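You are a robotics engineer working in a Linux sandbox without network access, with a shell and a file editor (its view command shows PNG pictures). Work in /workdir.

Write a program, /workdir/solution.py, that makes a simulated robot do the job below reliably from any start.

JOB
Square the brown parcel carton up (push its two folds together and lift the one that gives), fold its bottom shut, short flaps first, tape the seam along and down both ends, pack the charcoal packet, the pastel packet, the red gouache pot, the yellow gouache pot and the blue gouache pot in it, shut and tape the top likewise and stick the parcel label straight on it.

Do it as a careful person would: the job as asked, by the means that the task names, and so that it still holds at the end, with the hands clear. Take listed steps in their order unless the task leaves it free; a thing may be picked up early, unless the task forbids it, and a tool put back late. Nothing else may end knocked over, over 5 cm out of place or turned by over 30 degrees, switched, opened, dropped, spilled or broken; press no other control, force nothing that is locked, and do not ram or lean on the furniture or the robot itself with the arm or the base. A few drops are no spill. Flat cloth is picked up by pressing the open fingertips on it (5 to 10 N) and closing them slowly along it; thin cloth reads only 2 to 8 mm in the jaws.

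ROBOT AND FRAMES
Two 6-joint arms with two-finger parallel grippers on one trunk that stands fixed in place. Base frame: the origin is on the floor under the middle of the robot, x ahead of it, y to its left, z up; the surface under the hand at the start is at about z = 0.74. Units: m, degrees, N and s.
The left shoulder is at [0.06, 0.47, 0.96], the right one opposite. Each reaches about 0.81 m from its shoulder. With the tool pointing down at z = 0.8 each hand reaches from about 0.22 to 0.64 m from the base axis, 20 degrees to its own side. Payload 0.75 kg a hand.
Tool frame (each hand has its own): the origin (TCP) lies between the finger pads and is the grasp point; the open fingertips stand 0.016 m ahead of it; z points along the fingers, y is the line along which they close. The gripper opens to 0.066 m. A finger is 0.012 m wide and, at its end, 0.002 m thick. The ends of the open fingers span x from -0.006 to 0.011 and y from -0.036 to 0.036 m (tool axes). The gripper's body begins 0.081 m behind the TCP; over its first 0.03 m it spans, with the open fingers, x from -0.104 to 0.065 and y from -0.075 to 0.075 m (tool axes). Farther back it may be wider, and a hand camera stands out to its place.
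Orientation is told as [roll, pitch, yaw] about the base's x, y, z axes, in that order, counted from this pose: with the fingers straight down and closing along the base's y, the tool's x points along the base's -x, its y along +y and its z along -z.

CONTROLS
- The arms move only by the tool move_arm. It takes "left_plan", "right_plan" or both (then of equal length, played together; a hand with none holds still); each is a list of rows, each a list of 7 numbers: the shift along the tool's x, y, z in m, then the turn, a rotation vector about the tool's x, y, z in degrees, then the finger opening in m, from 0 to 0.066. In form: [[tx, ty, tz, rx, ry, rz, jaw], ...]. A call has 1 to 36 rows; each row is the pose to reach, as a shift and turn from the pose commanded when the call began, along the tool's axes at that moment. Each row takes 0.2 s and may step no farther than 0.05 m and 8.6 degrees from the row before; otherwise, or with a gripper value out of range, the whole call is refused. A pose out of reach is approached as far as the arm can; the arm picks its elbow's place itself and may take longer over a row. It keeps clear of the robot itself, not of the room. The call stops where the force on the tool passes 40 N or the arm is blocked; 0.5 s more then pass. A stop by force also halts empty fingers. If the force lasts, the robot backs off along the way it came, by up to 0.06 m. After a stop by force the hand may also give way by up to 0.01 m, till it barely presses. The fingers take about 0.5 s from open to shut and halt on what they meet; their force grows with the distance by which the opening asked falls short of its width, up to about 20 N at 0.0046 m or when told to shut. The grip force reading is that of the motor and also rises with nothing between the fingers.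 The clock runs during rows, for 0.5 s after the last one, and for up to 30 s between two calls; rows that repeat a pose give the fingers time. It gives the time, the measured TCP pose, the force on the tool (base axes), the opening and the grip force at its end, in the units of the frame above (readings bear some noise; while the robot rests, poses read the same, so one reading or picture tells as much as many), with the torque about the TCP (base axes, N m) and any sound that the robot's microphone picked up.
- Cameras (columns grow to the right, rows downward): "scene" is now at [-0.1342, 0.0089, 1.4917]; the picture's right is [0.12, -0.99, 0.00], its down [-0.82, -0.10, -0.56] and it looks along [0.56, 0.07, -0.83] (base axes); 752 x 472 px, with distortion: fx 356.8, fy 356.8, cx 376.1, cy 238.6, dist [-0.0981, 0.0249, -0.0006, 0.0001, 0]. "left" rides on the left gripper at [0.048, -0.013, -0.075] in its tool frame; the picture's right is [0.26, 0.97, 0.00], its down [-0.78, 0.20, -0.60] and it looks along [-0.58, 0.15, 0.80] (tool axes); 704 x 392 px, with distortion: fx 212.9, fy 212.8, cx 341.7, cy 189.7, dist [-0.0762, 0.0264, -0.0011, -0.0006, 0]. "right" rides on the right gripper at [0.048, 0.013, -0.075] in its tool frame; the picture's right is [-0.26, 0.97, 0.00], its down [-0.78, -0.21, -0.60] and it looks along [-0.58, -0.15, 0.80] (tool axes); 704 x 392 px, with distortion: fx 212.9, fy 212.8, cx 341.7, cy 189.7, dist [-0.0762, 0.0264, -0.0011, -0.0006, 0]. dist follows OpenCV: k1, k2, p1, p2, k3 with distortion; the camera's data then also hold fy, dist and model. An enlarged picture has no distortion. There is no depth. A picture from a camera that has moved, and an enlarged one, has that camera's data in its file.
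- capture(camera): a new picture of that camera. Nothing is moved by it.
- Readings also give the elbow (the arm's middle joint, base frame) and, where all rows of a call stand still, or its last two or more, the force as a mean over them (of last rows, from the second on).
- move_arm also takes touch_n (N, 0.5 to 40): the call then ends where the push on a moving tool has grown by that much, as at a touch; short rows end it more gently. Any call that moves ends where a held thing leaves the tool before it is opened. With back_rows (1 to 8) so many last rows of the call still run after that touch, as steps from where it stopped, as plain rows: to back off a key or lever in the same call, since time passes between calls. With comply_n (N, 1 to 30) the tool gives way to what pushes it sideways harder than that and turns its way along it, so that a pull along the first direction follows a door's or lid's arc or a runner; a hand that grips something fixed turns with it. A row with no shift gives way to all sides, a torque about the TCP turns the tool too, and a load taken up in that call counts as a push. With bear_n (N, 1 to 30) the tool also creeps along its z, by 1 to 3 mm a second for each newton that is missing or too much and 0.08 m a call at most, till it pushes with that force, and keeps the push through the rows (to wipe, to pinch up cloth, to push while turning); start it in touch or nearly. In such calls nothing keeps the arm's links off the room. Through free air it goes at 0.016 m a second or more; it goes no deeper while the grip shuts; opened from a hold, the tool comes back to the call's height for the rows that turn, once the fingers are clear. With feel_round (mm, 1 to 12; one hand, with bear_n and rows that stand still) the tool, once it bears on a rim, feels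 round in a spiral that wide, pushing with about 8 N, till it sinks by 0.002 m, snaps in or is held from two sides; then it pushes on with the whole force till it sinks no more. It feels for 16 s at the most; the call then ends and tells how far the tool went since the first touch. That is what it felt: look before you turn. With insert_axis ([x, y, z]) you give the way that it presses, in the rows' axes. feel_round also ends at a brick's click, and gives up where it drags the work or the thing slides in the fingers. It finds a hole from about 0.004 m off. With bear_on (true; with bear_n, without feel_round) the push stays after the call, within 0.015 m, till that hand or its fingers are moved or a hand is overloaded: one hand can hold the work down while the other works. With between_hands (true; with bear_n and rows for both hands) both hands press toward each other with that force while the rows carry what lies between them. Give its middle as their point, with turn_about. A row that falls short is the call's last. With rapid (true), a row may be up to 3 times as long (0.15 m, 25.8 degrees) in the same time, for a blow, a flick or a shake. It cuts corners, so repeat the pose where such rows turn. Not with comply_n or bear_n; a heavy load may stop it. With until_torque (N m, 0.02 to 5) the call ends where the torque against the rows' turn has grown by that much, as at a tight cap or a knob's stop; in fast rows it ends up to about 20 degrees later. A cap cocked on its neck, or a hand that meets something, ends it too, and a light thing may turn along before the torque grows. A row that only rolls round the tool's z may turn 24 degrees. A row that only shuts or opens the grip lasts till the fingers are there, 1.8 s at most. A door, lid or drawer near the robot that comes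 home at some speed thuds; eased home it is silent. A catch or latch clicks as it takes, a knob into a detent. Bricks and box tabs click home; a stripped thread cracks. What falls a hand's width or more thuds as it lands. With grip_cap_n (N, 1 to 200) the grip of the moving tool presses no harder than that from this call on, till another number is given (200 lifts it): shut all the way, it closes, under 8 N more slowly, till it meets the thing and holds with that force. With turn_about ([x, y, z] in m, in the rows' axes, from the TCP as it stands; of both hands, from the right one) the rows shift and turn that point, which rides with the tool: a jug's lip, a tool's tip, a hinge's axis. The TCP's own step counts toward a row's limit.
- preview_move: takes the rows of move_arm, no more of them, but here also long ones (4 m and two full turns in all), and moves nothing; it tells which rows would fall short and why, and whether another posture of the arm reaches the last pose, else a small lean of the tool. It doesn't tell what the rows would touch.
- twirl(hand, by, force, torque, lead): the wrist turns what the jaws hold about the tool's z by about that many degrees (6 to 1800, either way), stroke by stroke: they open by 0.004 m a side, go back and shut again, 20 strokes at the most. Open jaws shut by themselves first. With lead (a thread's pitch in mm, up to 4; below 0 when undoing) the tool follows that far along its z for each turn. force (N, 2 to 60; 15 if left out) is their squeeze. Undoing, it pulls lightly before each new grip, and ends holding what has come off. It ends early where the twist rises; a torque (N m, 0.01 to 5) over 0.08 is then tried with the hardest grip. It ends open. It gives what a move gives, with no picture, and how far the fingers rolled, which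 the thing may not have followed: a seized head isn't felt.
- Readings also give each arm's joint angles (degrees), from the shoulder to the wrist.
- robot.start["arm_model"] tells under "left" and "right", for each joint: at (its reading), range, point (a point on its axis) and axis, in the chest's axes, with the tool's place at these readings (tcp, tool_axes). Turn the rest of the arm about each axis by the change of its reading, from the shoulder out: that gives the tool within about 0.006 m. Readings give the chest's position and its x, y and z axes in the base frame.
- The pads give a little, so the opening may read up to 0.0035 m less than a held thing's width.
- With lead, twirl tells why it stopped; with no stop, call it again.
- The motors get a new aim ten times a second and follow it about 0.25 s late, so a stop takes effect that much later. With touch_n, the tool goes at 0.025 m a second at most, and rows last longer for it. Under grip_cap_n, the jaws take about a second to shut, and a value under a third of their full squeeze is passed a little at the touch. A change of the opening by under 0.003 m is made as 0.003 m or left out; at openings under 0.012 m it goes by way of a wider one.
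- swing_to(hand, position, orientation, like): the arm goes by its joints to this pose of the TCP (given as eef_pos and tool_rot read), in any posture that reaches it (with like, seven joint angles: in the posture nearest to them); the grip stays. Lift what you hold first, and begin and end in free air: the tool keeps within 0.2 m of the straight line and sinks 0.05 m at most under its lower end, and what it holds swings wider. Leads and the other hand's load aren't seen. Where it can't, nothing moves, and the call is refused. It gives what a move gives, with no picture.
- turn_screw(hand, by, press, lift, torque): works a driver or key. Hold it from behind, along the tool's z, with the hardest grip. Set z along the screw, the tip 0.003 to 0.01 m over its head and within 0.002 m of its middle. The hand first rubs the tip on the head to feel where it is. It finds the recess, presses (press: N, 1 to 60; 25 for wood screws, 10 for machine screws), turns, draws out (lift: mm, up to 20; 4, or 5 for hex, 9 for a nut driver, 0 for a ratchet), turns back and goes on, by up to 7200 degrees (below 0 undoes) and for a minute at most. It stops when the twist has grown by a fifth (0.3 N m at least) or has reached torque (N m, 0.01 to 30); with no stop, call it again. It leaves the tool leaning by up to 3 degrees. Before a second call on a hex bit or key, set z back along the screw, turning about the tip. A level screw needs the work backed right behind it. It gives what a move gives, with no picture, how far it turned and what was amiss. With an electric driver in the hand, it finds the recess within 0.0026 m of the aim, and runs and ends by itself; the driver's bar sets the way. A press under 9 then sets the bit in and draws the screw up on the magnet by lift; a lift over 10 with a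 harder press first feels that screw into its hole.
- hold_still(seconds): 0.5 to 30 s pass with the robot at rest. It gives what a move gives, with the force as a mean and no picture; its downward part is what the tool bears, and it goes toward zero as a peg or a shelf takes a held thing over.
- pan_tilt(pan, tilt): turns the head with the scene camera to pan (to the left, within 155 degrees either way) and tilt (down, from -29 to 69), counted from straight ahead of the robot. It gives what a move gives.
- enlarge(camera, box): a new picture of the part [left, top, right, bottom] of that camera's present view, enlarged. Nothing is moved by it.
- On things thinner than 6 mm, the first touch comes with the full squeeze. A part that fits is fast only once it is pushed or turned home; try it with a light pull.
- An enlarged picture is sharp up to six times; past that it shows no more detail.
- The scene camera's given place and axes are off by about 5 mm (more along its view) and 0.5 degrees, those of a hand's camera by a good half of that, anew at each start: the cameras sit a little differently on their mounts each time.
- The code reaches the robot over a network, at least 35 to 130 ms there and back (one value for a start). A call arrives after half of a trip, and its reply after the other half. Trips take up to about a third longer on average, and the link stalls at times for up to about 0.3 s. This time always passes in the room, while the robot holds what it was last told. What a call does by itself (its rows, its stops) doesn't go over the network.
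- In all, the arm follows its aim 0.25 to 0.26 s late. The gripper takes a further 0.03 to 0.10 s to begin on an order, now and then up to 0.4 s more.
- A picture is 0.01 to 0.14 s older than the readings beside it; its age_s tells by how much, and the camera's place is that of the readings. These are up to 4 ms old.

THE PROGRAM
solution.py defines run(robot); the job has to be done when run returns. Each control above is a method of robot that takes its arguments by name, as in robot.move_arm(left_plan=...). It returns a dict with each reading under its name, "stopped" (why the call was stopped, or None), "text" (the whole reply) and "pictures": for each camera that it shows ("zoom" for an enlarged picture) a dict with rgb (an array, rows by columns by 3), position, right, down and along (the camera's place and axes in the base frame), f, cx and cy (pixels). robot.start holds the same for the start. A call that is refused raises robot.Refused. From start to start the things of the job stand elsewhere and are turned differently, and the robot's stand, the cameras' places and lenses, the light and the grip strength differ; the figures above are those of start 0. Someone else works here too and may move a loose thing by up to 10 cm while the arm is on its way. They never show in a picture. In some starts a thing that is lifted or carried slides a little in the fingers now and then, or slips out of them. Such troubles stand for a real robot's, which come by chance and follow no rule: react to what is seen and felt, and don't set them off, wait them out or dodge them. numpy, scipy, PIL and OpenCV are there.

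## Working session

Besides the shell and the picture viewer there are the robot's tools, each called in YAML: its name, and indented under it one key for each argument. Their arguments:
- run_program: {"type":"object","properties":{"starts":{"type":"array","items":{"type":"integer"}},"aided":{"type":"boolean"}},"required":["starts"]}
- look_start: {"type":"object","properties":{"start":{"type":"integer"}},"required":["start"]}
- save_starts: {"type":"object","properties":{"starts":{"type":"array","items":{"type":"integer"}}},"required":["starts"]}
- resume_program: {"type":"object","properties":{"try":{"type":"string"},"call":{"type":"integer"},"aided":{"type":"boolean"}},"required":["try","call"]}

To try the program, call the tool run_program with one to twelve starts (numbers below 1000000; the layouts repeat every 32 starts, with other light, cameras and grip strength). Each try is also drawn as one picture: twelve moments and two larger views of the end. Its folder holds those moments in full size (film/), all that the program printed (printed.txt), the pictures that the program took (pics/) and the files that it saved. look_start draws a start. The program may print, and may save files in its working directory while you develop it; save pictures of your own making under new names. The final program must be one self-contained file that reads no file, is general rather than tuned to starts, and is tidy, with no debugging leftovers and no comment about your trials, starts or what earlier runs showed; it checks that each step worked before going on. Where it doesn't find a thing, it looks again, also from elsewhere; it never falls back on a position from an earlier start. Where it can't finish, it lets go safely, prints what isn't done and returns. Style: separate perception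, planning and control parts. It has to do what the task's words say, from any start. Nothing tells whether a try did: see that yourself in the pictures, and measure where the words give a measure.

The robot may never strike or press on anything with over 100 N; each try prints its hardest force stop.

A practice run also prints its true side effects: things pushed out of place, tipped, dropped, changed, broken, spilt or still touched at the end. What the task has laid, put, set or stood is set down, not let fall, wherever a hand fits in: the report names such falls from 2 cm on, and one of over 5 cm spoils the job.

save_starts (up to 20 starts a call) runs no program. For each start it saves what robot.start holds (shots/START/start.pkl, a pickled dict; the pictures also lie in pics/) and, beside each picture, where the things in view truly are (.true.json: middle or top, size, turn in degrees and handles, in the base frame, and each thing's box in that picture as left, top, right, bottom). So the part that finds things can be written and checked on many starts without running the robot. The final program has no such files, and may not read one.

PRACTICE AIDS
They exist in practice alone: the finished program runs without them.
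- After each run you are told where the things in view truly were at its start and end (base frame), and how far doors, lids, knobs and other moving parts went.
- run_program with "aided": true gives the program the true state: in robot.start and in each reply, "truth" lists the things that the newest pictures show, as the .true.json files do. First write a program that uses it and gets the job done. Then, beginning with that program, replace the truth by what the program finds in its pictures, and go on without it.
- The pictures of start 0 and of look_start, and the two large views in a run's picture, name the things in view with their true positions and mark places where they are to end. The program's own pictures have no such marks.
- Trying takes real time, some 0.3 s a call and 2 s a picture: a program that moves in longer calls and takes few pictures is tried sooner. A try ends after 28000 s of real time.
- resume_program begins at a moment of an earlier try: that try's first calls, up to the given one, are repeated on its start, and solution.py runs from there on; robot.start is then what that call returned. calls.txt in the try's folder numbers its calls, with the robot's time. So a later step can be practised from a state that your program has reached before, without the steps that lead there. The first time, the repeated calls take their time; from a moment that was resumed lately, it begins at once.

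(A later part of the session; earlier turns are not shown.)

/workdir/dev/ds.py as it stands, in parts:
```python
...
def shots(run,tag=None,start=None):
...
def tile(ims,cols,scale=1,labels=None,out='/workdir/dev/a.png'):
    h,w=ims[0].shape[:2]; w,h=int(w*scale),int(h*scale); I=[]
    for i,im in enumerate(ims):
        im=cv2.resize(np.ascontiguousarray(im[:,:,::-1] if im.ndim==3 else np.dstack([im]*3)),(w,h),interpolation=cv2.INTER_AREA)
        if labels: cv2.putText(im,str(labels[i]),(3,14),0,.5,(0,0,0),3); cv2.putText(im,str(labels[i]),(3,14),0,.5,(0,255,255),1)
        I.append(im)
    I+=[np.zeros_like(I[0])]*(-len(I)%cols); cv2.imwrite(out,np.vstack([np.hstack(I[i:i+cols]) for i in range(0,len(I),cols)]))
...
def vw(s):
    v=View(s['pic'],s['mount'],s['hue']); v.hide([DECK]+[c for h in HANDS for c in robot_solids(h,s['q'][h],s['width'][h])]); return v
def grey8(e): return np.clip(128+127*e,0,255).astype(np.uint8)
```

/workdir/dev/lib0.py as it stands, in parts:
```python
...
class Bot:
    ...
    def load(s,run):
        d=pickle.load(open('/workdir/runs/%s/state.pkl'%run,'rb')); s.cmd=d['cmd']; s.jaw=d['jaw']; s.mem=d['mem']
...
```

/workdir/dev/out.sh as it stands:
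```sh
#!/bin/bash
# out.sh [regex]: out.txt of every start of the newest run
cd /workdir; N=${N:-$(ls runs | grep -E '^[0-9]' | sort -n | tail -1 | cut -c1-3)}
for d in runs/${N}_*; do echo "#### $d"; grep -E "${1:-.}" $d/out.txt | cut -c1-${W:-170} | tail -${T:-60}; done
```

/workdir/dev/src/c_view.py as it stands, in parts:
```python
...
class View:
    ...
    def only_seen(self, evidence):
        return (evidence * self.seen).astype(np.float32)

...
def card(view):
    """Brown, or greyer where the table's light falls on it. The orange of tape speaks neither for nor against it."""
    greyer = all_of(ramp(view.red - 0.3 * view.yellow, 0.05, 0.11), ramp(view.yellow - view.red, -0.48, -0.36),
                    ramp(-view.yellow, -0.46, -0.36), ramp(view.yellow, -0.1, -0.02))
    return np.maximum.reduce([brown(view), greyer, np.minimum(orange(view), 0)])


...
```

run_program:
  starts: [3,5,6,8,9,11,12,14]
  aided: true

```text
start 3: the program ran to its end; ended at 1350 s after 640 calls; force stops 0; side effects: none; picture: runs/066_start3/film.png
truly, at the start (base frame, m): brown parcel carton middle [0.348, 0.133, 0.742], turned -85.0 degrees; charcoal packet middle [0.249, 0.374, 0.76], turned 102.0 degrees; brown parcel carton inside top [0.303, 0.129, 0.828], turned -85.0 degrees; pastel packet middle [0.332, 0.392, 0.759], turned 102.0 degrees; red gouache pot middle [0.484, 0.471, 0.774], turned 102.0 degrees; yellow gouache pot middle [0.503, 0.383, 0.774], turned 102.0 degrees; blue gouache pot middle [0.42, 0.411, 0.774], turned 102.0 degrees; parcel label middle [0.424, -0.48, 0.815], turned -74.0 degrees; label feeder middle [0.449, -0.473, 0.777], turned -74.0 degrees; red tape gun middle [0.353, -0.305, 0.769], turned 6.0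 degrees; parcel goods board middle [0.371, 0.4, 0.744], turned 102.0 degrees; brown parcel carton left top flap middle [0.434, 0.176, 0.749], turned to 0.0 degrees (shut 90.0, open 0.0); carton leaflet middle [0.718, -0.321, 0.873], turned -86.0 degrees; small canvas middle [0.63, 0.72, 0.869], turned -3.0 degrees; brown parcel carton left wall middle [0.345, 0.168, 0.749], turned to 2.0 degrees (shut 90.0, open 0.0); brown parcel carton front top flap middle [0.441, 0.141, 0.742], turned to 0.0 degrees (shut 90.0, open 0.0)
truly, at the end (base frame, m): brown parcel carton middle [0.435, -0.006, 0.792], turned -104.0 degrees; charcoal packet middle [0.369, 0.07, 0.759], turned 167.0 degrees; pastel packet middle [0.344, -0.032, 0.758], turned 165.0 degrees; red gouache pot middle [0.406, 0.007, 0.769], turned 89.0 degrees; yellow gouache pot middle [0.364, 0.017, 0.769], turned 94.0 degrees; blue gouache pot middle [0.298, 0.034, 0.765], turned 79.0 degrees; parcel label middle [0.392, -0.001, 0.845], turned -15.0 degrees; parcel goods board middle [0.371, 0.4, 0.744], turned 102.0 degrees; red tape gun middle [0.353, -0.303, 0.769], turned 6.0 degrees; brown parcel carton left top flap middle [0.369, 0.093, 0.839], turned to 90.0 degrees (shut 90.0, open 0.0); brown parcel carton left wall middle [0.381, 0.135, 0.792], turned to 91.1 degrees (shut 90.0, open 0.0); brown parcel carton right top flap middle [0.333, -0.06, 0.835], turned to 94.9 degrees (shut 90.0, open 0.0); brown parcel carton right wall middle [0.322, -0.102, 0.792], turned to 91.1 degrees (shut 90.0, open 0.0); label feeder middle [0.449, -0.473, 0.777], turned -74.0 degrees; brown parcel carton front top flap middle [0.393, 0.004, 0.843], turned to 90.3 degrees (shut 90.0, open 0.0)
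truly, parts that move: brown parcel carton left top flap turns from 90 (shut) to 0 (open) degrees: 0 at the start, -8.6 to 141.6 on the way, 90 at the end; brown parcel carton left wall turns from 90 (shut) to 0 (open) degrees: 2 at the start, 2 to 135 on the way, 91.1 at the end; brown parcel carton front top flap turns from 90 (shut) to 0 (open) degrees: 0 at the start, -56.6 to 90.4 on the way, 90.3 at the end; brown parcel carton left bottom flap turns from 90 (shut) to 0 (open) degrees: 0 at the start, -8.6 to 157.4 on the way, 89.7 at the end; brown parcel carton back top flap turns from 90 (shut) to 0 (open) degrees: 0 at the start, -55.8 to 90.3 on the way, 90.1 at the end; brown parcel carton back wall turns from 90 (shut) to 0 (open) degrees: 178 at the start, 45 to 178 on the way, 88.9 at the end; brown parcel carton front bottom flap turns from 90 (shut) to 0 (open) degrees: 0 at the start, -54.7 to 90.4 on the way, 90 at the end; brown parcel carton right top flap turns from 90 (shut) to 0 (open) degrees: -0 at the start, -8.3 to 156.9 on the way, 94.9 at the end

start 5: the program ran to its end; ended at 1647 s after 850 calls; force stops 0; side effects: none; picture: runs/066_start5/film.png
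truly, at the start (base frame, m): charcoal packet middle [0.528, 0.525, 0.76], turned -59.0 degrees; brown parcel carton inside top [0.344, 0.167, 0.828], turned -107.0 degrees; pastel packet middle [0.456, 0.481, 0.759], turned -59.0 degrees; red gouache pot middle [0.338, 0.357, 0.774], turned -59.0 degrees; yellow gouache pot middle [0.291, 0.434, 0.774], turned -59.0 degrees; blue gouache pot middle [0.379, 0.434, 0.774], turned -59.0 degrees; parcel label middle [0.418, -0.401, 0.815], turned -92.0 degrees; brown parcel carton back bottom flap middle [0.248, 0.018, 0.752], turned to 0.0 degrees (shut 90.0, open 0.0); brown parcel carton back wall middle [0.338, -0.009, 0.752], turned to 178.0 degrees (shut 90.0, open 0.0); brown parcel carton back top flap middle [0.428, -0.036, 0.752], turned to 0.0 degrees (shut 90.0, open 0.0); brown parcel carton front bottom flap middle [0.297, 0.181, 0.742], turned to 0.0 degrees (shut 90.0, open 0.0); brown parcel carton left bottom flap middle [0.311, 0.213, 0.749], turned to 0.0 degrees (shut 90.0, open 0.0); brown parcel carton left wall middle [0.397, 0.187, 0.749], turned to 2.0 degrees (shut 90.0, open 0.0); brown parcel carton front top flap middle [0.477, 0.127, 0.742], turned to 0.0 degrees (shut 90.0, open 0.0); brown parcel carton left top flap middle [0.483, 0.161, 0.749], turned to 0.0 degrees (shut 90.0, open 0.0); parcel goods board middle [0.421, 0.46, 0.744], turned -59.0 degrees
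truly, at the end (base frame, m): brown parcel carton middle [0.423, -0.002, 0.792], turned -36.0 degrees; charcoal packet middle [0.328, -0.039, 0.759], turned 55.0 degrees; brown parcel carton inside top [0.372, -0.072, 0.748], turned -36.0 degrees; pastel packet middle [0.414, -0.1, 0.758], turned 54.0 degrees; red gouache pot middle [0.401, -0.029, 0.769], turned -5.0 degrees; yellow gouache pot middle [0.371, -0.073, 0.769], turned -6.0 degrees; blue gouache pot middle [0.34, -0.114, 0.769], turned -5.0 degrees; parcel label middle [0.419, -0.401, 0.815], turned -92.0 degrees; label feeder middle [0.445, -0.402, 0.777], turned -92.0 degrees; brown parcel carton right top flap middle [0.435, -0.117, 0.839], turned to 90.1 degrees (shut 90.0, open 0.0); parcel goods board middle [0.421, 0.46, 0.744], turned -59.0 degrees; brown parcel carton back top flap middle [0.344, -0.106, 0.843], turned to 90.3 degrees (shut 90.0, open 0.0); carton leaflet middle [0.724, -0.317, 0.873], turned -88.0 degrees; brown parcel carton right wall middle [0.469, -0.143, 0.792], turned to 90.7 degrees (shut 90.0, open 0.0); red tape gun middle [0.263, -0.259, 0.769], turned 135.0 degrees; brown parcel carton back wall middle [0.319, -0.141, 0.792], turned to 89.3 degrees (shut 90.0, open 0.0)
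truly, parts that move: brown parcel carton back bottom flap turns from 90 (shut) to 0 (open) degrees: 0 at the start, -56.7 to 90.5 on the way, 90 at the end; brown parcel carton back wall turns from 90 (shut) to 0 (open) degrees: 178 at the start, 45 to 178 on the way, 89.3 at the end; brown parcel carton back top flap turns from 90 (shut) to 0 (open) degrees: 0 at the start, -56.1 to 90.3 on the way, 90.3 at the end; brown parcel carton front bottom flap turns from 90 (shut) to 0 (open) degrees: 0 at the start, -54.3 to 90.5 on the way, 90 at the end; brown parcel carton left bottom flap turns from 90 (shut) to 0 (open) degrees: 0 at the start, -8.2 to 157.3 on the way, 89.7 at the end; brown parcel carton left wall turns from 90 (shut) to 0 (open) degrees: 2 at the start, 2 to 135 on the way, 90.7 at the end; brown parcel carton front top flap turns from 90 (shut) to 0 (open) degrees: 0 at the start, -58.9 to 90.3 on the way, 90.3 at the end; brown parcel carton left top flap turns from 90 (shut) to 0 (open) degrees: 0 at the start, -9.2 to 141.5 on the way, 90.1 at the end

start 6: the program ran to its end; ended at 1302 s after 696 calls; force stops 0; side effects: none; picture: runs/066_start6/film.png
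truly, at the start (base frame, m): brown parcel carton middle [0.37, 0.084, 0.742], turned -67.0 degrees; charcoal packet middle [0.494, 0.353, 0.76], turned -87.0 degrees; brown parcel carton inside top [0.329, 0.067, 0.828], turned -67.0 degrees; pastel packet middle [0.409, 0.348, 0.759], turned -87.0 degrees; red gouache pot middle [0.246, 0.295, 0.774], turned -87.0 degrees; yellow gouache pot middle [0.242, 0.385, 0.774], turned -87.0 degrees; blue gouache pot middle [0.319, 0.344, 0.774], turned -87.0 degrees; parcel label middle [0.413, -0.478, 0.815], turned -77.0 degrees; brown parcel carton back bottom flap middle [0.351, -0.109, 0.752], turned to 0.0 degrees (shut 90.0, open 0.0); brown parcel carton front bottom flap middle [0.284, 0.047, 0.742], turned to 0.0 degrees (shut 90.0, open 0.0); brown parcel carton back wall middle [0.437, -0.072, 0.752], turned to 178.0 degrees (shut 90.0, open 0.0); brown parcel carton left bottom flap middle [0.273, 0.081, 0.749], turned to 0.0 degrees (shut 90.0, open 0.0); brown parcel carton left wall middle [0.356, 0.117, 0.749], turned to 2.0 degrees (shut 90.0, open 0.0); brown parcel carton back top flap middle [0.523, -0.035, 0.752], turned to 0.0 degrees (shut 90.0, open 0.0); brown parcel carton front top flap middle [0.456, 0.121, 0.742], turned to 0.0 degrees (shut 90.0, open 0.0); brown parcel carton left top flap middle [0.439, 0.152, 0.749], turned to 0.0 degrees (shut 90.0, open 0.0)
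truly, at the end (base frame, m): brown parcel carton middle [0.306, -0.139, 0.876], turned -35.0 degrees; charcoal packet middle [0.494, 0.353, 0.76], turned -87.0 degrees; brown parcel carton inside top [0.356, -0.068, 0.921], turned -35.0 degrees; pastel packet middle [0.409, 0.348, 0.759], turned -87.0 degrees; red gouache pot middle [0.246, 0.295, 0.774], turned -87.0 degrees; yellow gouache pot middle [0.242, 0.385, 0.774], turned -87.0 degrees; blue gouache pot middle [0.319, 0.344, 0.774], turned -87.0 degrees; parcel label middle [0.413, -0.478, 0.815], turned -77.0 degrees; label feeder middle [0.438, -0.472, 0.777], turned -77.0 degrees; red tape gun middle [0.343, -0.291, 0.769], turned 5.0 degrees; brown parcel carton front bottom flap middle [0.331, -0.103, 0.927], turned to 90.5 degrees (shut 90.0, open 0.0); brown parcel carton right bottom flap middle [0.421, -0.113, 0.919], turned to 95.4 degrees (shut 90.0, open 0.0); small canvas middle [0.63, 0.72, 0.869], turned -3.0 degrees; brown parcel carton right wall middle [0.456, -0.137, 0.876], turned to 89.8 degrees (shut 90.0, open 0.0); parcel goods board middle [0.369, 0.347, 0.744], turned -87.0 degrees; brown parcel carton front top flap middle [0.307, -0.138, 0.783], turned to 0.9 degrees (shut 90.0, open 0.0)
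truly, parts that move: brown parcel carton back bottom flap turns from 90 (shut) to 0 (open) degrees: 0 at the start, -55.1 to 90.6 on the way, 90.6 at the end; brown parcel carton front bottom flap turns from 90 (shut) to 0 (open) degrees: 0 at the start, -55.4 to 90.6 on the way, 90.5 at the end; brown parcel carton back wall turns from 90 (shut) to 0 (open) degrees: 178 at the start, 45 to 178 on the way, 90.2 at the end; brown parcel carton left bottom flap turns from 90 (shut) to 0 (open) degrees: 0 at the start, -8.6 to 157.2 on the way, 95.4 at the end; brown parcel carton left wall turns from 90 (shut) to 0 (open) degrees: 2 at the start, 2 to 135 on the way, 89.8 at the end; brown parcel carton back top flap turns from 90 (shut) to 0 (open) degrees: 0 at the start, -1.7 to 2.9 on the way, -0.3 at the end; brown parcel carton front top flap turns from 90 (shut) to 0 (open) degrees: 0 at the start, -0.6 to 2.8 on the way, 0.9 at the end; brown parcel carton left top flap turns from 90 (shut) to 0 (open) degrees: 0 at the start, 0 to 0.3 on the way, 0.2 at the end

start 8: the program ran to its end; ended at 1726 s after 871 calls; force stops 0; side effects: none; picture: runs/066_start8/film.png
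truly, at the start (base frame, m): brown parcel carton middle [0.381, 0.14, 0.742], turned -88.0 degrees; charcoal packet middle [0.545, 0.393, 0.76], turned -84.0 degrees; brown parcel carton inside top [0.336, 0.138, 0.828], turned -88.0 degrees; pastel packet middle [0.46, 0.384, 0.759], turned -84.0 degrees; red gouache pot middle [0.301, 0.322, 0.774], turned -84.0 degrees; yellow gouache pot middle [0.292, 0.412, 0.774], turned -84.0 degrees; blue gouache pot middle [0.371, 0.375, 0.774], turned -84.0 degrees; parcel label middle [0.423, -0.427, 0.815], turned -94.0 degrees; brown parcel carton back bottom flap middle [0.293, -0.033, 0.752], turned to 0.0 degrees (shut 90.0, open 0.0); brown parcel carton back wall middle [0.387, -0.03, 0.752], turned to 178.0 degrees (shut 90.0, open 0.0); brown parcel carton front bottom flap middle [0.287, 0.137, 0.742], turned to 0.0 degrees (shut 90.0, open 0.0); brown parcel carton left bottom flap middle [0.29, 0.172, 0.749], turned to 0.0 degrees (shut 90.0, open 0.0); brown parcel carton left wall middle [0.38, 0.175, 0.749], turned to 2.0 degrees (shut 90.0, open 0.0); brown parcel carton back top flap middle [0.481, -0.027, 0.752], turned to 0.0 degrees (shut 90.0, open 0.0); brown parcel carton front top flap middle [0.475, 0.143, 0.742], turned to 0.0 degrees (shut 90.0, open 0.0); brown parcel carton left top flap middle [0.469, 0.178, 0.749], turned to 0.0 degrees (shut 90.0, open 0.0)
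truly, at the end (base frame, m): brown parcel carton middle [0.429, -0.006, 0.792], turned -104.0 degrees; charcoal packet middle [0.361, 0.07, 0.759], turned -11.0 degrees; brown parcel carton inside top [0.345, 0.016, 0.748], turned -104.0 degrees; pastel packet middle [0.333, -0.033, 0.758], turned -16.0 degrees; red gouache pot middle [0.399, 0.007, 0.769], turned -98.0 degrees; yellow gouache pot middle [0.352, 0.017, 0.769], turned -99.0 degrees; blue gouache pot middle [0.299, 0.03, 0.77], turned -98.0 degrees; parcel label middle [0.381, -0.002, 0.845], turned -14.0 degrees; parcel goods board middle [0.421, 0.38, 0.744], turned -84.0 degrees; brown parcel carton left top flap middle [0.365, 0.094, 0.839], turned to 89.9 degrees (shut 90.0, open 0.0); brown parcel carton left wall middle [0.376, 0.136, 0.792], turned to 91.0 degrees (shut 90.0, open 0.0); brown parcel carton right top flap middle [0.327, -0.059, 0.839], turned to 89.9 degrees (shut 90.0, open 0.0); red tape gun middle [0.391, -0.257, 0.769], turned 2.0 degrees; brown parcel carton right wall middle [0.315, -0.1, 0.792], turned to 91.0 degrees (shut 90.0, open 0.0); label feeder middle [0.449, -0.429, 0.777], turned -94.0 degrees; brown parcel carton front top flap middle [0.388, 0.005, 0.843], turned to 90.2 degrees (shut 90.0, open 0.0)
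truly, parts that move: brown parcel carton back bottom flap turns from 90 (shut) to 0 (open) degrees: 0 at the start, -56.2 to 90.6 on the way, 90 at the end; brown parcel carton back wall turns from 90 (shut) to 0 (open) degrees: 178 at the start, 45 to 178 on the way, 89 at the end; brown parcel carton front bottom flap turns from 90 (shut) to 0 (open) degrees: 0 at the start, -55.7 to 90.4 on the way, 90 at the end; brown parcel carton left bottom flap turns from 90 (shut) to 0 (open) degrees: 0 at the start, -8.6 to 157.6 on the way, 89.7 at the end; brown parcel carton left wall turns from 90 (shut) to 0 (open) degrees: 2 at the start, 2 to 135 on the way, 91 at the end; brown parcel carton back top flap turns from 90 (shut) to 0 (open) degrees: 0 at the start, -55.4 to 90.3 on the way, 90.1 at the end; brown parcel carton front top flap turns from 90 (shut) to 0 (open) degrees: 0 at the start, -57.8 to 90.3 on the way, 90.2 at the end; brown parcel carton left top flap turns from 90 (shut) to 0 (open) degrees: 0 at the start, -7.4 to 141.5 on the way, 89.9 at the end

start 9: the program ran to its end; ended at 1439 s after 660 calls; force stops 0; side effects: none; picture: runs/066_start9/film.png
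truly, at the start (base frame, m): brown parcel carton middle [0.339, 0.105, 0.742], turned -90.0 degrees; charcoal packet middle [0.316, 0.402, 0.76], turned 75.0 degrees; brown parcel carton inside top [0.294, 0.105, 0.828], turned -90.0 degrees; pastel packet middle [0.398, 0.38, 0.759], turned 75.0 degrees; red gouache pot middle [0.569, 0.38, 0.774], turned 75.0 degrees; yellow gouache pot middle [0.545, 0.293, 0.774], turned 75.0 degrees; blue gouache pot middle [0.485, 0.356, 0.774], turned 75.0 degrees; parcel label middle [0.481, -0.475, 0.815], turned -80.0 degrees; brown parcel carton back wall middle [0.339, -0.064, 0.752], turned to 178.0 degrees (shut 90.0, open 0.0); brown parcel carton back top flap middle [0.433, -0.064, 0.752], turned to 0.0 degrees (shut 90.0, open 0.0); brown parcel carton back bottom flap middle [0.245, -0.065, 0.752], turned to 0.0 degrees (shut 90.0, open 0.0); brown parcel carton left wall middle [0.339, 0.141, 0.749], turned to 2.0 degrees (shut 90.0, open 0.0); brown parcel carton front top flap middle [0.433, 0.106, 0.742], turned to 0.0 degrees (shut 90.0, open 0.0); brown parcel carton left top flap middle [0.429, 0.141, 0.749], turned to 0.0 degrees (shut 90.0, open 0.0); brown parcel carton front bottom flap middle [0.245, 0.105, 0.742], turned to 0.0 degrees (shut 90.0, open 0.0); brown parcel carton left bottom flap middle [0.249, 0.14, 0.749], turned to 0.0 degrees (shut 90.0, open 0.0)
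truly, at the end (base frame, m): brown parcel carton middle [0.431, -0.006, 0.792], turned -104.0 degrees; charcoal packet middle [0.365, 0.069, 0.759], turned -13.0 degrees; brown parcel carton inside top [0.347, 0.016, 0.748], turned -104.0 degrees; pastel packet middle [0.332, -0.031, 0.758], turned -15.0 degrees; red gouache pot middle [0.394, 0.001, 0.77], turned 101.0 degrees; yellow gouache pot middle [0.35, 0.017, 0.769], turned 60.0 degrees; blue gouache pot middle [0.296, 0.03, 0.769], turned 56.0 degrees; parcel label middle [0.392, 0.003, 0.845], turned -14.0 degrees; parcel goods board middle [0.437, 0.369, 0.744], turned 75.0 degrees; brown parcel carton left top flap middle [0.366, 0.094, 0.839], turned to 89.9 degrees (shut 90.0, open 0.0); brown parcel carton left wall middle [0.378, 0.135, 0.792], turned to 91.2 degrees (shut 90.0, open 0.0); brown parcel carton right top flap middle [0.329, -0.059, 0.839], turned to 89.9 degrees (shut 90.0, open 0.0); red tape gun middle [0.405, -0.286, 0.769], turned 2.0 degrees; brown parcel carton right wall middle [0.317, -0.101, 0.792], turned to 91.2 degrees (shut 90.0, open 0.0); brown parcel carton front top flap middle [0.389, 0.005, 0.843], turned to 90.2 degrees (shut 90.0, open 0.0); brown parcel carton back top flap middle [0.306, 0.03, 0.843], turned to 90.1 degrees (shut 90.0, open 0.0)
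truly, parts that move: brown parcel carton back wall turns from 90 (shut) to 0 (open) degrees: 178 at the start, 45 to 178 on the way, 88.8 at the end; brown parcel carton back top flap turns from 90 (shut) to 0 (open) degrees: 0 at the start, -55.8 to 90.3 on the way, 90.1 at the end; brown parcel carton back bottom flap turns from 90 (shut) to 0 (open) degrees: 0 at the start, -55.6 to 90.4 on the way, 90 at the end; brown parcel carton left wall turns from 90 (shut) to 0 (open) degrees: 2 at the start, 2 to 135 on the way, 91.2 at the end; brown parcel carton front top flap turns from 90 (shut) to 0 (open) degrees: 0 at the start, -58.4 to 90.3 on the way, 90.2 at the end; brown parcel carton left top flap turns from 90 (shut) to 0 (open) degrees: 0 at the start, -8.6 to 141.6 on the way, 89.9 at the end; brown parcel carton front bottom flap turns from 90 (shut) to 0 (open) degrees: 0 at the start, -53.8 to 90.4 on the way, 90 at the end; brown parcel carton left bottom flap turns from 90 (shut) to 0 (open) degrees: 0 at the start, -8.9 to 156.7 on the way, 89.7 at the end

start 11: the program ran to its end; ended at 1461 s after 657 calls; force stops 0; side effects: none; picture: runs/066_start11/film.png
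truly, at the start (base frame, m): brown parcel carton middle [0.302, 0.139, 0.742], turned -84.0 degrees; charcoal packet middle [0.507, 0.371, 0.76], turned -91.0 degrees; brown parcel carton inside top [0.258, 0.134, 0.828], turned -84.0 degrees; pastel packet middle [0.422, 0.373, 0.759], turned -91.0 degrees; red gouache pot middle [0.256, 0.331, 0.774], turned -91.0 degrees; yellow gouache pot middle [0.258, 0.421, 0.774], turned -91.0 degrees; blue gouache pot middle [0.332, 0.375, 0.774], turned -91.0 degrees; parcel label middle [0.379, -0.482, 0.815], turned -71.0 degrees; brown parcel carton back wall middle [0.321, -0.03, 0.752], turned to 178.0 degrees (shut 90.0, open 0.0); brown parcel carton back bottom flap middle [0.227, -0.04, 0.752], turned to 0.0 degrees (shut 90.0, open 0.0); brown parcel carton back top flap middle [0.414, -0.019, 0.752], turned to 0.0 degrees (shut 90.0, open 0.0); brown parcel carton front bottom flap middle [0.209, 0.129, 0.742], turned to 0.0 degrees (shut 90.0, open 0.0); brown parcel carton left wall middle [0.298, 0.174, 0.749], turned to 2.0 degrees (shut 90.0, open 0.0); brown parcel carton left bottom flap middle [0.209, 0.164, 0.749], turned to 0.0 degrees (shut 90.0, open 0.0); brown parcel carton front top flap middle [0.395, 0.149, 0.742], turned to 0.0 degrees (shut 90.0, open 0.0); brown parcel carton left top flap middle [0.388, 0.184, 0.749], turned to 0.0 degrees (shut 90.0, open 0.0)
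truly, at the end (base frame, m): brown parcel carton middle [0.43, -0.002, 0.792], turned -104.0 degrees; charcoal packet middle [0.366, 0.074, 0.759], turned 169.0 degrees; brown parcel carton inside top [0.346, 0.02, 0.748], turned -104.0 degrees; pastel packet middle [0.338, -0.028, 0.758], turned 166.0 degrees; red gouache pot middle [0.401, 0.011, 0.769], turned 3.0 degrees; yellow gouache pot middle [0.349, 0.022, 0.769], turned 174.0 degrees; blue gouache pot middle [0.299, 0.034, 0.769], turned -106.0 degrees; parcel label middle [0.384, 0.001, 0.845], turned -15.0 degrees; parcel goods board middle [0.382, 0.374, 0.744], turned -91.0 degrees; brown parcel carton left top flap middle [0.365, 0.098, 0.839], turned to 90.0 degrees (shut 90.0, open 0.0); red tape gun middle [0.332, -0.287, 0.769], turned 11.0 degrees; brown parcel carton left wall middle [0.376, 0.139, 0.792], turned to 91.0 degrees (shut 90.0, open 0.0); brown parcel carton right top flap middle [0.328, -0.055, 0.839], turned to 90.0 degrees (shut 90.0, open 0.0); brown parcel carton right wall middle [0.316, -0.097, 0.792], turned to 91.0 degrees (shut 90.0, open 0.0); label feeder middle [0.403, -0.473, 0.777], turned -71.0 degrees; brown parcel carton back top flap middle [0.304, 0.033, 0.843], turned to 90.0 degrees (shut 90.0, open 0.0)
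truly, parts that move: brown parcel carton back wall turns from 90 (shut) to 0 (open) degrees: 178 at the start, 45 to 178 on the way, 89 at the end; brown parcel carton back bottom flap turns from 90 (shut) to 0 (open) degrees: 0 at the start, -55.8 to 90.4 on the way, 90 at the end; brown parcel carton back top flap turns from 90 (shut) to 0 (open) degrees: 0 at the start, -58 to 90.3 on the way, 90 at the end; brown parcel carton front bottom flap turns from 90 (shut) to 0 (open) degrees: 0 at the start, -54.8 to 90.4 on the way, 90 at the end; brown parcel carton left wall turns from 90 (shut) to 0 (open) degrees: 2 at the start, 2 to 135 on the way, 91 at the end; brown parcel carton left bottom flap turns from 90 (shut) to 0 (open) degrees: 0 at the start, -8.1 to 157.6 on the way, 89.7 at the end; brown parcel carton front top flap turns from 90 (shut) to 0 (open) degrees: 0 at the start, -58.4 to 90.3 on the way, 90.2 at the end; brown parcel carton left top flap turns from 90 (shut) to 0 (open) degrees: 0 at the start, -8.7 to 141.5 on the way, 90 at the end

start 12: the program ran to its end; ended at 1572 s after 754 calls; force stops 0; side effects: none; picture: runs/066_start12/film.png
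truly, at the start (base frame, m): charcoal packet middle [0.323, 0.472, 0.76], turned 62.0 degrees; brown parcel carton inside top [0.349, 0.124, 0.828], turned -107.0 degrees; pastel packet middle [0.398, 0.432, 0.759], turned 62.0 degrees; red gouache pot middle [0.565, 0.394, 0.774], turned 62.0 degrees; yellow gouache pot middle [0.522, 0.314, 0.774], turned 62.0 degrees; blue gouache pot middle [0.477, 0.389, 0.774], turned 62.0 degrees; parcel label middle [0.467, -0.471, 0.815], turned -90.0 degrees; brown parcel carton back wall middle [0.34, -0.051, 0.752], turned to 178.0 degrees (shut 90.0, open 0.0); brown parcel carton back bottom flap middle [0.251, -0.023, 0.752], turned to 0.0 degrees (shut 90.0, open 0.0); brown parcel carton back top flap middle [0.43, -0.079, 0.752], turned to 0.0 degrees (shut 90.0, open 0.0); brown parcel carton left wall middle [0.402, 0.144, 0.749], turned to 2.0 degrees (shut 90.0, open 0.0); brown parcel carton front bottom flap middle [0.302, 0.139, 0.742], turned to 0.0 degrees (shut 90.0, open 0.0); brown parcel carton front top flap middle [0.481, 0.083, 0.742], turned to 0.0 degrees (shut 90.0, open 0.0); brown parcel carton left bottom flap middle [0.316, 0.171, 0.749], turned to 0.0 degrees (shut 90.0, open 0.0); brown parcel carton left top flap middle [0.488, 0.117, 0.749], turned to 0.0 degrees (shut 90.0, open 0.0); parcel goods board middle [0.433, 0.413, 0.744], turned 62.0 degrees
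truly, at the end (base frame, m): brown parcel carton middle [0.435, -0.007, 0.792], turned -105.0 degrees; charcoal packet middle [0.367, 0.069, 0.759], turned -12.0 degrees; brown parcel carton inside top [0.351, 0.016, 0.748], turned -105.0 degrees; pastel packet middle [0.336, -0.042, 0.758], turned -13.0 degrees; red gouache pot middle [0.402, 0.003, 0.769], turned 47.0 degrees; yellow gouache pot middle [0.351, 0.016, 0.769], turned 58.0 degrees; blue gouache pot middle [0.302, 0.029, 0.77], turned 47.0 degrees; parcel label middle [0.387, -0.002, 0.845], turned -15.0 degrees; parcel goods board middle [0.433, 0.413, 0.744], turned 62.0 degrees; brown parcel carton left top flap middle [0.371, 0.094, 0.839], turned to 90.0 degrees (shut 90.0, open 0.0); brown parcel carton left wall middle [0.383, 0.135, 0.792], turned to 91.1 degrees (shut 90.0, open 0.0); red tape gun middle [0.378, -0.293, 0.769], turned 9.0 degrees; brown parcel carton right top flap middle [0.332, -0.059, 0.839], turned to 90.0 degrees (shut 90.0, open 0.0); brown parcel carton right wall middle [0.32, -0.1, 0.792], turned to 91.1 degrees (shut 90.0, open 0.0); brown parcel carton front top flap middle [0.393, 0.004, 0.843], turned to 90.2 degrees (shut 90.0, open 0.0)
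truly, parts that move: brown parcel carton back wall turns from 90 (shut) to 0 (open) degrees: 178 at the start, 45 to 178 on the way, 88.9 at the end; brown parcel carton back bottom flap turns from 90 (shut) to 0 (open) degrees: 0 at the start, -56.3 to 90.6 on the way, 90 at the end; brown parcel carton back top flap turns from 90 (shut) to 0 (open) degrees: 0 at the start, -55.3 to 90.3 on the way, 90 at the end; brown parcel carton left wall turns from 90 (shut) to 0 (open) degrees: 2 at the start, 2 to 135 on the way, 91.1 at the end; brown parcel carton front bottom flap turns from 90 (shut) to 0 (open) degrees: 0 at the start, -55.1 to 90.4 on the way, 90 at the end; brown parcel carton front top flap turns from 90 (shut) to 0 (open) degrees: 0 at the start, -59.3 to 90.3 on the way, 90.2 at the end; brown parcel carton left bottom flap turns from 90 (shut) to 0 (open) degrees: 0 at the start, -8.7 to 157.1 on the way, 89.7 at the end; brown parcel carton left top flap turns from 90 (shut) to 0 (open) degrees: 0 at the start, -7.8 to 141.4 on the way, 90 at the end

start 14: the program ran to its end; ended at 704 s after 330 calls; force stops 0; side effects: none; picture: runs/066_start14/film.png
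truly, at the start (base frame, m): brown parcel carton middle [0.31, 0.098, 0.742], turned -73.0 degrees; charcoal packet middle [0.27, 0.429, 0.76], turned 84.0 degrees; brown parcel carton inside top [0.267, 0.086, 0.828], turned -73.0 degrees; pastel packet middle [0.354, 0.42, 0.759], turned 84.0 degrees; red gouache pot middle [0.523, 0.449, 0.774], turned 84.0 degrees; yellow gouache pot middle [0.514, 0.359, 0.774], turned 84.0 degrees; blue gouache pot middle [0.444, 0.411, 0.774], turned 84.0 degrees; parcel label middle [0.381, -0.469, 0.815], turned -97.0 degrees; brown parcel carton back wall middle [0.359, -0.064, 0.752], turned to 178.0 degrees (shut 90.0, open 0.0); brown parcel carton back bottom flap middle [0.269, -0.091, 0.752], turned to 0.0 degrees (shut 90.0, open 0.0); brown parcel carton front bottom flap middle [0.22, 0.072, 0.742], turned to 0.0 degrees (shut 90.0, open 0.0); brown parcel carton left wall middle [0.3, 0.132, 0.749], turned to 2.0 degrees (shut 90.0, open 0.0); brown parcel carton left bottom flap middle [0.214, 0.106, 0.749], turned to 0.0 degrees (shut 90.0, open 0.0); brown parcel carton back top flap middle [0.448, -0.038, 0.752], turned to 0.0 degrees (shut 90.0, open 0.0); brown parcel carton front top flap middle [0.4, 0.125, 0.742], turned to 0.0 degrees (shut 90.0, open 0.0); brown parcel carton left top flap middle [0.386, 0.158, 0.749], turned to 0.0 degrees (shut 90.0, open 0.0)
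truly, at the end (base frame, m): brown parcel carton middle [0.312, -0.141, 0.876], turned -33.0 degrees; charcoal packet middle [0.27, 0.429, 0.76], turned 84.0 degrees; brown parcel carton inside top [0.359, -0.068, 0.921], turned -33.0 degrees; pastel packet middle [0.354, 0.42, 0.759], turned 84.0 degrees; red gouache pot middle [0.523, 0.449, 0.774], turned 84.0 degrees; yellow gouache pot middle [0.514, 0.359, 0.774], turned 84.0 degrees; blue gouache pot middle [0.444, 0.411, 0.774], turned 84.0 degrees; parcel label middle [0.381, -0.469, 0.815], turned -97.0 degrees; label feeder middle [0.407, -0.473, 0.777], turned -97.0 degrees; parcel goods board middle [0.394, 0.416, 0.744], turned 84.0 degrees; red tape gun middle [0.347, -0.291, 0.769], turned 0.0 degrees; brown parcel carton right bottom flap middle [0.422, -0.111, 0.919], turned to 95.3 degrees (shut 90.0, open 0.0); brown parcel carton right wall middle [0.459, -0.132, 0.876], turned to 92.0 degrees (shut 90.0, open 0.0); brown parcel carton front bottom flap middle [0.336, -0.105, 0.927], turned to 90.3 degrees (shut 90.0, open 0.0); carton leaflet middle [0.706, -0.27, 0.873], turned -110.0 degrees; brown parcel carton back wall middle [0.401, 0.008, 0.876], turned to 88.0 degrees (shut 90.0, open 0.0)
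truly, parts that move: brown parcel carton back wall turns from 90 (shut) to 0 (open) degrees: 178 at the start, 45 to 178 on the way, 88 at the end; brown parcel carton back bottom flap turns from 90 (shut) to 0 (open) degrees: 0 at the start, -56.6 to 90.4 on the way, 90.4 at the end; brown parcel carton front bottom flap turns from 90 (shut) to 0 (open) degrees: 0 at the start, -52.5 to 90.4 on the way, 90.3 at the end; brown parcel carton left wall turns from 90 (shut) to 0 (open) degrees: 2 at the start, 2 to 135 on the way, 92 at the end; brown parcel carton left bottom flap turns from 90 (shut) to 0 (open) degrees: 0 at the start, -9.1 to 156.9 on the way, 95.5 at the end; brown parcel carton back top flap turns from 90 (shut) to 0 (open) degrees: 0 at the start, -2.1 to 1.4 on the way, 0.5 at the end; brown parcel carton front top flap turns from 90 (shut) to 0 (open) degrees: 0 at the start, 0 to 3.5 on the way, 2.1 at the end; brown parcel carton left top flap turns from 90 (shut) to 0 (open) degrees: 0 at the start, 0 to 0.2 on the way, 0.2 at the end
```

```bash
cd /workdir
N=066 T=25 W=120 dev/out.sh 'TROUBLE|MOVED|Stopped|STOP|== s(5|14|17)'
```

```text
#### runs/066_start11
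  !! TROUBLE 100 the carton does not stay open
  !! TROUBLE 162 a short flap does not fold in
== s5 @296 t=673.5
== s14 @581 t=1306.8
== s17 @657 t=1459.1
#### runs/066_start12
  !! TROUBLE 290 the tape has not taken all along
== s5 @391 t=792.4
== s14 @678 t=1410.5
== s17 @754 t=1570.3
#### runs/066_start14
  !! TROUBLE 94 the carton does not stay open
  !! TROUBLE 171 a short flap does not fold in
  !! TROUBLE 322 the right hand has no posture for [ 0.58 -0.39  0.98]
  !! TROUBLE 324 the left hand has no posture for [ 0.46 -0.11  0.98]
  !! TROUBLE 326 the left hand has no posture for [ 0.46 -0.1   0.98]
  !! TROUBLE 330 the left hand has no posture for [ 0.46 -0.1   0.98]
#### runs/066_start3
== s5 @254 t=548.7
  [343] STOP stopped in row 5 (left hand): the held thing left the tool; the comman
  !! TROUBLE 344 something has slipped out of the jaws
== s14 @564 t=1194.0
== s17 @640 t=1349.2
#### runs/066_start5
  !! TROUBLE 131 a short flap does not fold in
  !! TROUBLE 145 a short flap does not fold in
  !! TROUBLE 189 the right hand has no posture for [ 0.3  -0.3   0.86]
== s5 @470 t=909.9
  [830] STOP stopped in row 6 (right hand): the held thing left the tool; the comma
  !! TROUBLE 831 something has slipped out of the jaws
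  !! TROUBLE 841 the right hand has no posture for [ 0.31 -0.28  0.86]
  !! TROUBLE 844 the right hand has no posture for [ 0.31 -0.28  0.86]
  !! TROUBLE 847 the right hand has no posture for [ 0.31 -0.28  0.86]
  !! TROUBLE 850 the right hand has no posture for [ 0.31 -0.28  0.86]
#### runs/066_start6
  !! TROUBLE 138 a short flap does not fold in
  !! TROUBLE 152 a short flap does not fold in
  !! TROUBLE 457 the tape has not taken all along
  !! TROUBLE 595 the tape has not taken all along
  !! TROUBLE 696 the tape has not taken all along
#### runs/066_start8
  !! TROUBLE 429 the tape has not taken all along
== s5 @514 t=948.8
== s14 @795 t=1570.3
== s17 @871 t=1724.3
#### runs/066_start9
  !! TROUBLE 132 a short flap does not fold in
== s5 @279 t=629.4
  !! TROUBLE 386 the red gouache pot is not in the jaws
== s14 @584 t=1278.8
== s17 @660 t=1437.8
```

```bash
cd /workdir; N=066 T=6 W=110 dev/out.sh 'short1|spread l' | grep -v '^$' | awk '/####/{n=0} n++<5'; sed -n '/== s4/,$p' runs/066_start14/out.txt | tail -32 | cut -c1-170
```

```text
#### runs/066_start11
[150] spread l p[484  52 976] e[-9 -9 13] w0 | r p[217  43 977] e[10  0 14] w0
[160] short1 l p[362  79 946] e[ 5 -4 35] w40 | r p[335 -79 946] e[ 6  5 35] w40
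[174] short1 l p[359  81 919] e[ 1 -2  8] w40 | r p[325 -81 918] e[1 2 7] w40
[348] spread l p[500  99 891] e[-5 -9 11] w0 | r p[229  88 892] e[ 9  1 11] w0
#### runs/066_start12
[119] spread l p[483  50 975] e[ -7 -10  12] w0 | r p[214  42 975] e[ 9  0 11] w0
[129] short1 l p[354  80 930] e[ 2 -5 19] w40 | r p[341 -81 930] e[ 7  3 19] w40
[441] spread l p[503  99 890] e[ -5 -10   9] w0 | r p[232  93 892] e[ 9  1 12] w0
[551] short1 l p[373 133 834] e[ 2 -1  6] w42 | r p[350 -32 836] e[4 2 8] w40
#### runs/066_start14
[159] spread l p[485  54 975] e[-9 -9 12] w0 | r p[218  44 977] e[ 9  1 14] w0
[169] short1 l p[358  82 948] e[ 6 -4 37] w40 | r p[335 -77 948] e[ 7  5 37] w40
[183] short1 l p[355  86 917] e[2 0 6] w40 | r p[325 -79 918] e[3 2 7] w40
#### runs/066_start3
[120] spread l p[483  48 976] e[ -8 -10  12] w0 | r p[215  40 976] e[ 9  1 12] w0
[130] short1 l p[361  74 917] e[2 0 6] w40 | r p[328 -90 918] e[2 2 7] w40
[305] spread l p[502 100 891] e[ -7 -10  11] w0 | r p[234  96 892] e[10  1 11] w0
[437] short1 l p[377 136 834] e[ 2 -2  6] w41 | r p[356 -27 837] e[4 3 9] w40
#### runs/066_start5
[119] spread l p[486  48 975] e[ -8 -11  12] w0 | r p[219  42 976] e[10  1 12] w0
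[129] short1 l p[363  80 948] e[ 7 -3 37] w40 | r p[344 -82 948] e[ 7  3 37] w40
[143] short1 l p[363  77 947] e[ 4 -4 36] w40 | r p[338 -81 946] e[ 6  6 35] w40
[157] short1 l p[361  81 917] e[ 1 -1  6] w40 | r p[333 -84 917] e[2 1 6] w40
#### runs/066_start6
[126] spread l p[481  51 976] e[ -8 -10  12] w0 | r p[213  42 976] e[10  1 13] w0
[136] short1 l p[357  79 948] e[ 7 -4 37] w40 | r p[332 -81 949] e[ 6  3 38] w40
[150] short1 l p[357  76 947] e[ 4 -6 36] w40 | r p[328 -80 947] e[ 5  5 36] w40
[164] short1 l p[355  80 918] e[ 0 -2  7] w40 | r p[323 -83 916] e[1 1 5] w40
#### runs/066_start8
[120] spread l p[483  52 975] e[ -9 -10  12] w0 | r p[217  43 974] e[11  0 11] w0
[130] short1 l p[355  81 923] e[ 2 -3 12] w40 | r p[343 -84 921] e[ 7  1 10] w40
[565] spread l p[502 102 891] e[-5 -9 11] w0 | r p[232  96 892] e[10  3 11] w0
[672] short1 l p[376 132 834] e[ 3 -2  6] w41 | r p[352 -31 835] e[5 2 7] w40
#### runs/066_start9
[120] spread l p[485  47 976] e[-7 -9 13] w0 | r p[217  39 977] e[10  0 14] w0
[130] short1 l p[358  78 945] e[ 6 -4 34] w40 | r p[330 -81 947] e[ 6  4 36] w40
[157] short1 l p[354  83 917] e[ 1 -3  6] w39 | r p[349 -80 918] e[0 3 7] w40
[329] spread l p[501  99 890] e[-4 -9 10] w0 | r p[230  91 894] e[10  1 13] w0
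252 8 1 97 > 13 3 11 98 e 1 13 b 366 -83 -33 depth 11 rips 4 aside 0
   gun 46.0 -5 0.88 0.86 roller err [ 2  3 -2]
267 -122 0 85 > -119 11 11 87 e -1 14 b 365 -85 -34 depth 12 rips 3 aside 0
   gun 44.0 -5 0.64 0.76 roller err [ 6  3 -4]
286 -116 -36 43 > -143 -7 -58 53 e -10 -4 b 365 -85 -34 depth 20 rips 3 aside 0
0.27 0.23 0.21 0.16 0.10 0.05 0.08 0.11 0.13    tape 1 #####.###
0.31 0.32 0.36 0.38 0.38 0.38 0.39 0.41 0.46    tape 2 #########
0.40 0.42 0.43    tape 3 ###
   gun 46.0 -11 0.94 0.85 roller err [-2 -2 -2]
   gun 47.0 -11 0.89 0.84 roller err [-2  0 -3]
303 8 -7 97 > 6 7 11 99 e -2 16 b 365 -85 -34 depth 19 rips 4 aside 0
0.28 0.23 0.20 0.14 0.08 0.05 0.09 0.11 0.12    tape 1 #########
0.31 0.32 0.36 0.38 0.38 0.38 0.40 0.42 0.47    tape 2 #########
0.40 0.44 0.41    tape 3 ###
   gun 47.0 -11 0.93 0.83 roller err [-2  1 -3]
[313] flat r p[ 285 -309  763] e[2 2 4] w22
red tape gun [ 347 -291  769] y0.0 t0
   seen Carton [ 582 -196] -68 [ 20. -31.] 1.0 0.96 | true in [359 -68 921] y-33.0
0.16 0.27 0.03 0.00 0.00 0.01 0.01 0.00 0.01    tape 1 ##.......
0.12 0.01 0.01 0.01 0.00 0.12 0.24 0.44 0.01    tape 2 #....###.
0.00 0.01 0.01    tape 3 ...
  !! TROUBLE 322 the right hand has no posture for [ 0.58 -0.39  0.98]
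   seen Carton [ 621 -199] -67 [ 28. -30.] 1.0 0.98 | true in [359 -68 921] y-33.0
  !! TROUBLE 324 the left hand has no posture for [ 0.46 -0.11  0.98]
   seen Carton [ 621 -199] -68 [ 32. -30.] 1.0 0.98 | true in [359 -68 921] y-33.0
  !! TROUBLE 326 the left hand has no posture for [ 0.46 -0.1   0.98]
   seen Carton [ 621 -199] -68 [ 32. -30.] 1.0 0.98 | true in [359 -68 921] y-33.0
   gun at [ 342 -291  740] y1 rest [ 345 -295  740] y0 red tape gun [ 347 -291  769] y0.0 t0
   seen Carton [ 621 -199] -68 [ 32. -30.] 1.0 0.98 | true in [359 -68 921] y-33.0
  !! TROUBLE 330 the left hand has no posture for [ 0.46 -0.1   0.98]
travel:514 < reach:1676 < go_to_carton:1700 < carry_by_walls:1892 < bring_carton:1919 < seal:1944 < attempt:1650 
ERROR Trouble('the left hand has no posture for [ 0.46 -0.1   0.98]')
```

```bash
cd /workdir/dev; for s in 5 14; do python3 - <<EOF
import pickle,numpy as np
L=pickle.load(open('/workdir/runs/066_start$s/log.pkl','rb'))
for n,name,kw,rp,w in L:
    T={t['name'].replace('brown parcel carton ',''):t for t in rp.get('truth',[])}
    if ($s==5 and n in(117,119,121,123,128,129,130,136,143,150,157)) or ($s==14 and n in(157,159,162,168,169,170,176,183)):
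        print(n,name[:4],' '.join('%s=%s'%(''.join(x[0] for x in k.split()[:2]),round(t['now'])) for k,t in sorted(T.items()) if 'now' in t),T.get('inside',{}).get('top'),T.get('inside',{}).get('yaw'))
EOF
done; python3 - <<'EOF'
from ds import *
S=[s for s in shots(66,'carton',14) if s['n']>313][:1]+[s for s in shots(66,'carton',5) if 120<s['n']<135][-1:]
ims=[]
for s in S:
    v=vw(s); ims+=[s['pic']['rgb'],np.dstack([grey8(v.only_seen(card(v)))]*3)]
tile(ims,2,.6)
EOF
```

```text
117 move bb=0 bw=90 fb=0 ft=0 lb=-1 lw=90 rb=-1 rw=90 [0.344, 0.0, 0.921] -90.0
119 move bb=-57 bt=0 bw=83 fb=-54 ft=1 lb=-1 lw=97 rb=-1 [0.336, -0.01, 0.921] -101.0
121 move bb=-26 bw=83 fb=-25 ft=2 lb=-1 lw=97 rb=-1 rw=97 [0.336, -0.007, 0.921] -100.0
123 enla lb=-1 lt=0 lw=97 rb=-1 rw=97 [0.336, -0.007, 0.921] -100.0
128 enla bb=-26 bw=83 fb=-25 lb=-1 lw=97 rb=-1 rt=0 rw=97 [0.336, -0.007, 0.921] -100.0
129 move bb=-27 bw=85 fb=-27 lb=81 lt=0 lw=95 rb=81 rw=95 [0.34, -0.007, 0.921] -100.0
130 move bb=-26 bw=85 fb=-25 lb=59 lt=0 lw=95 rb=58 rw=95 [0.335, -0.007, 0.921] -100.0
136 move lb=43 lt=0 lw=94 rb=43 rw=94 [0.335, -0.007, 0.921] -100.0
143 move bb=-26 bw=86 fb=-25 lb=83 lw=94 rb=83 rt=0 rw=94 [0.34, -0.004, 0.921] -100.0
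150 move lb=46 lt=0 lw=93 rb=46 rw=93 [0.336, -0.004, 0.921] -100.0
157 move bb=-26 bw=88 lb=122 lt=0 lw=92 rb=124 rt=0 rw=92 [0.337, -0.002, 0.921] -101.0
157 move bb=0 bw=92 fb=0 ft=0 lb=-1 lw=88 rb=-1 rw=88 [0.353, 0.005, 0.921] -89.0
159 move bb=-57 bt=0 bw=85 fb=-52 ft=2 lb=-1 lw=95 rb=-1 [0.341, -0.008, 0.921] -101.0
162 move lb=-1 lt=0 lw=95 rb=-1 rw=95 [0.338, -0.004, 0.921] -102.0
168 enla bb=-26 bw=85 fb=-24 lb=-1 lt=0 lw=95 rb=-1 rw=95 [0.338, -0.004, 0.921] -102.0
169 move bb=-26 bw=86 fb=-24 lb=82 lt=0 lw=94 rb=82 rw=94 [0.342, -0.003, 0.921] -102.0
170 move bb=-26 bw=86 fb=-24 lb=60 lt=0 lw=94 rb=61 rw=94 [0.336, -0.001, 0.921] -102.0
176 move lb=44 lt=0 lw=94 rb=43 rw=94 [0.336, 0.0, 0.921] -102.0
183 move bb=-26 bw=88 lb=124 lt=0 lw=92 rb=124 rt=0 rw=92 [0.338, 0.003, 0.921] -102.0
```

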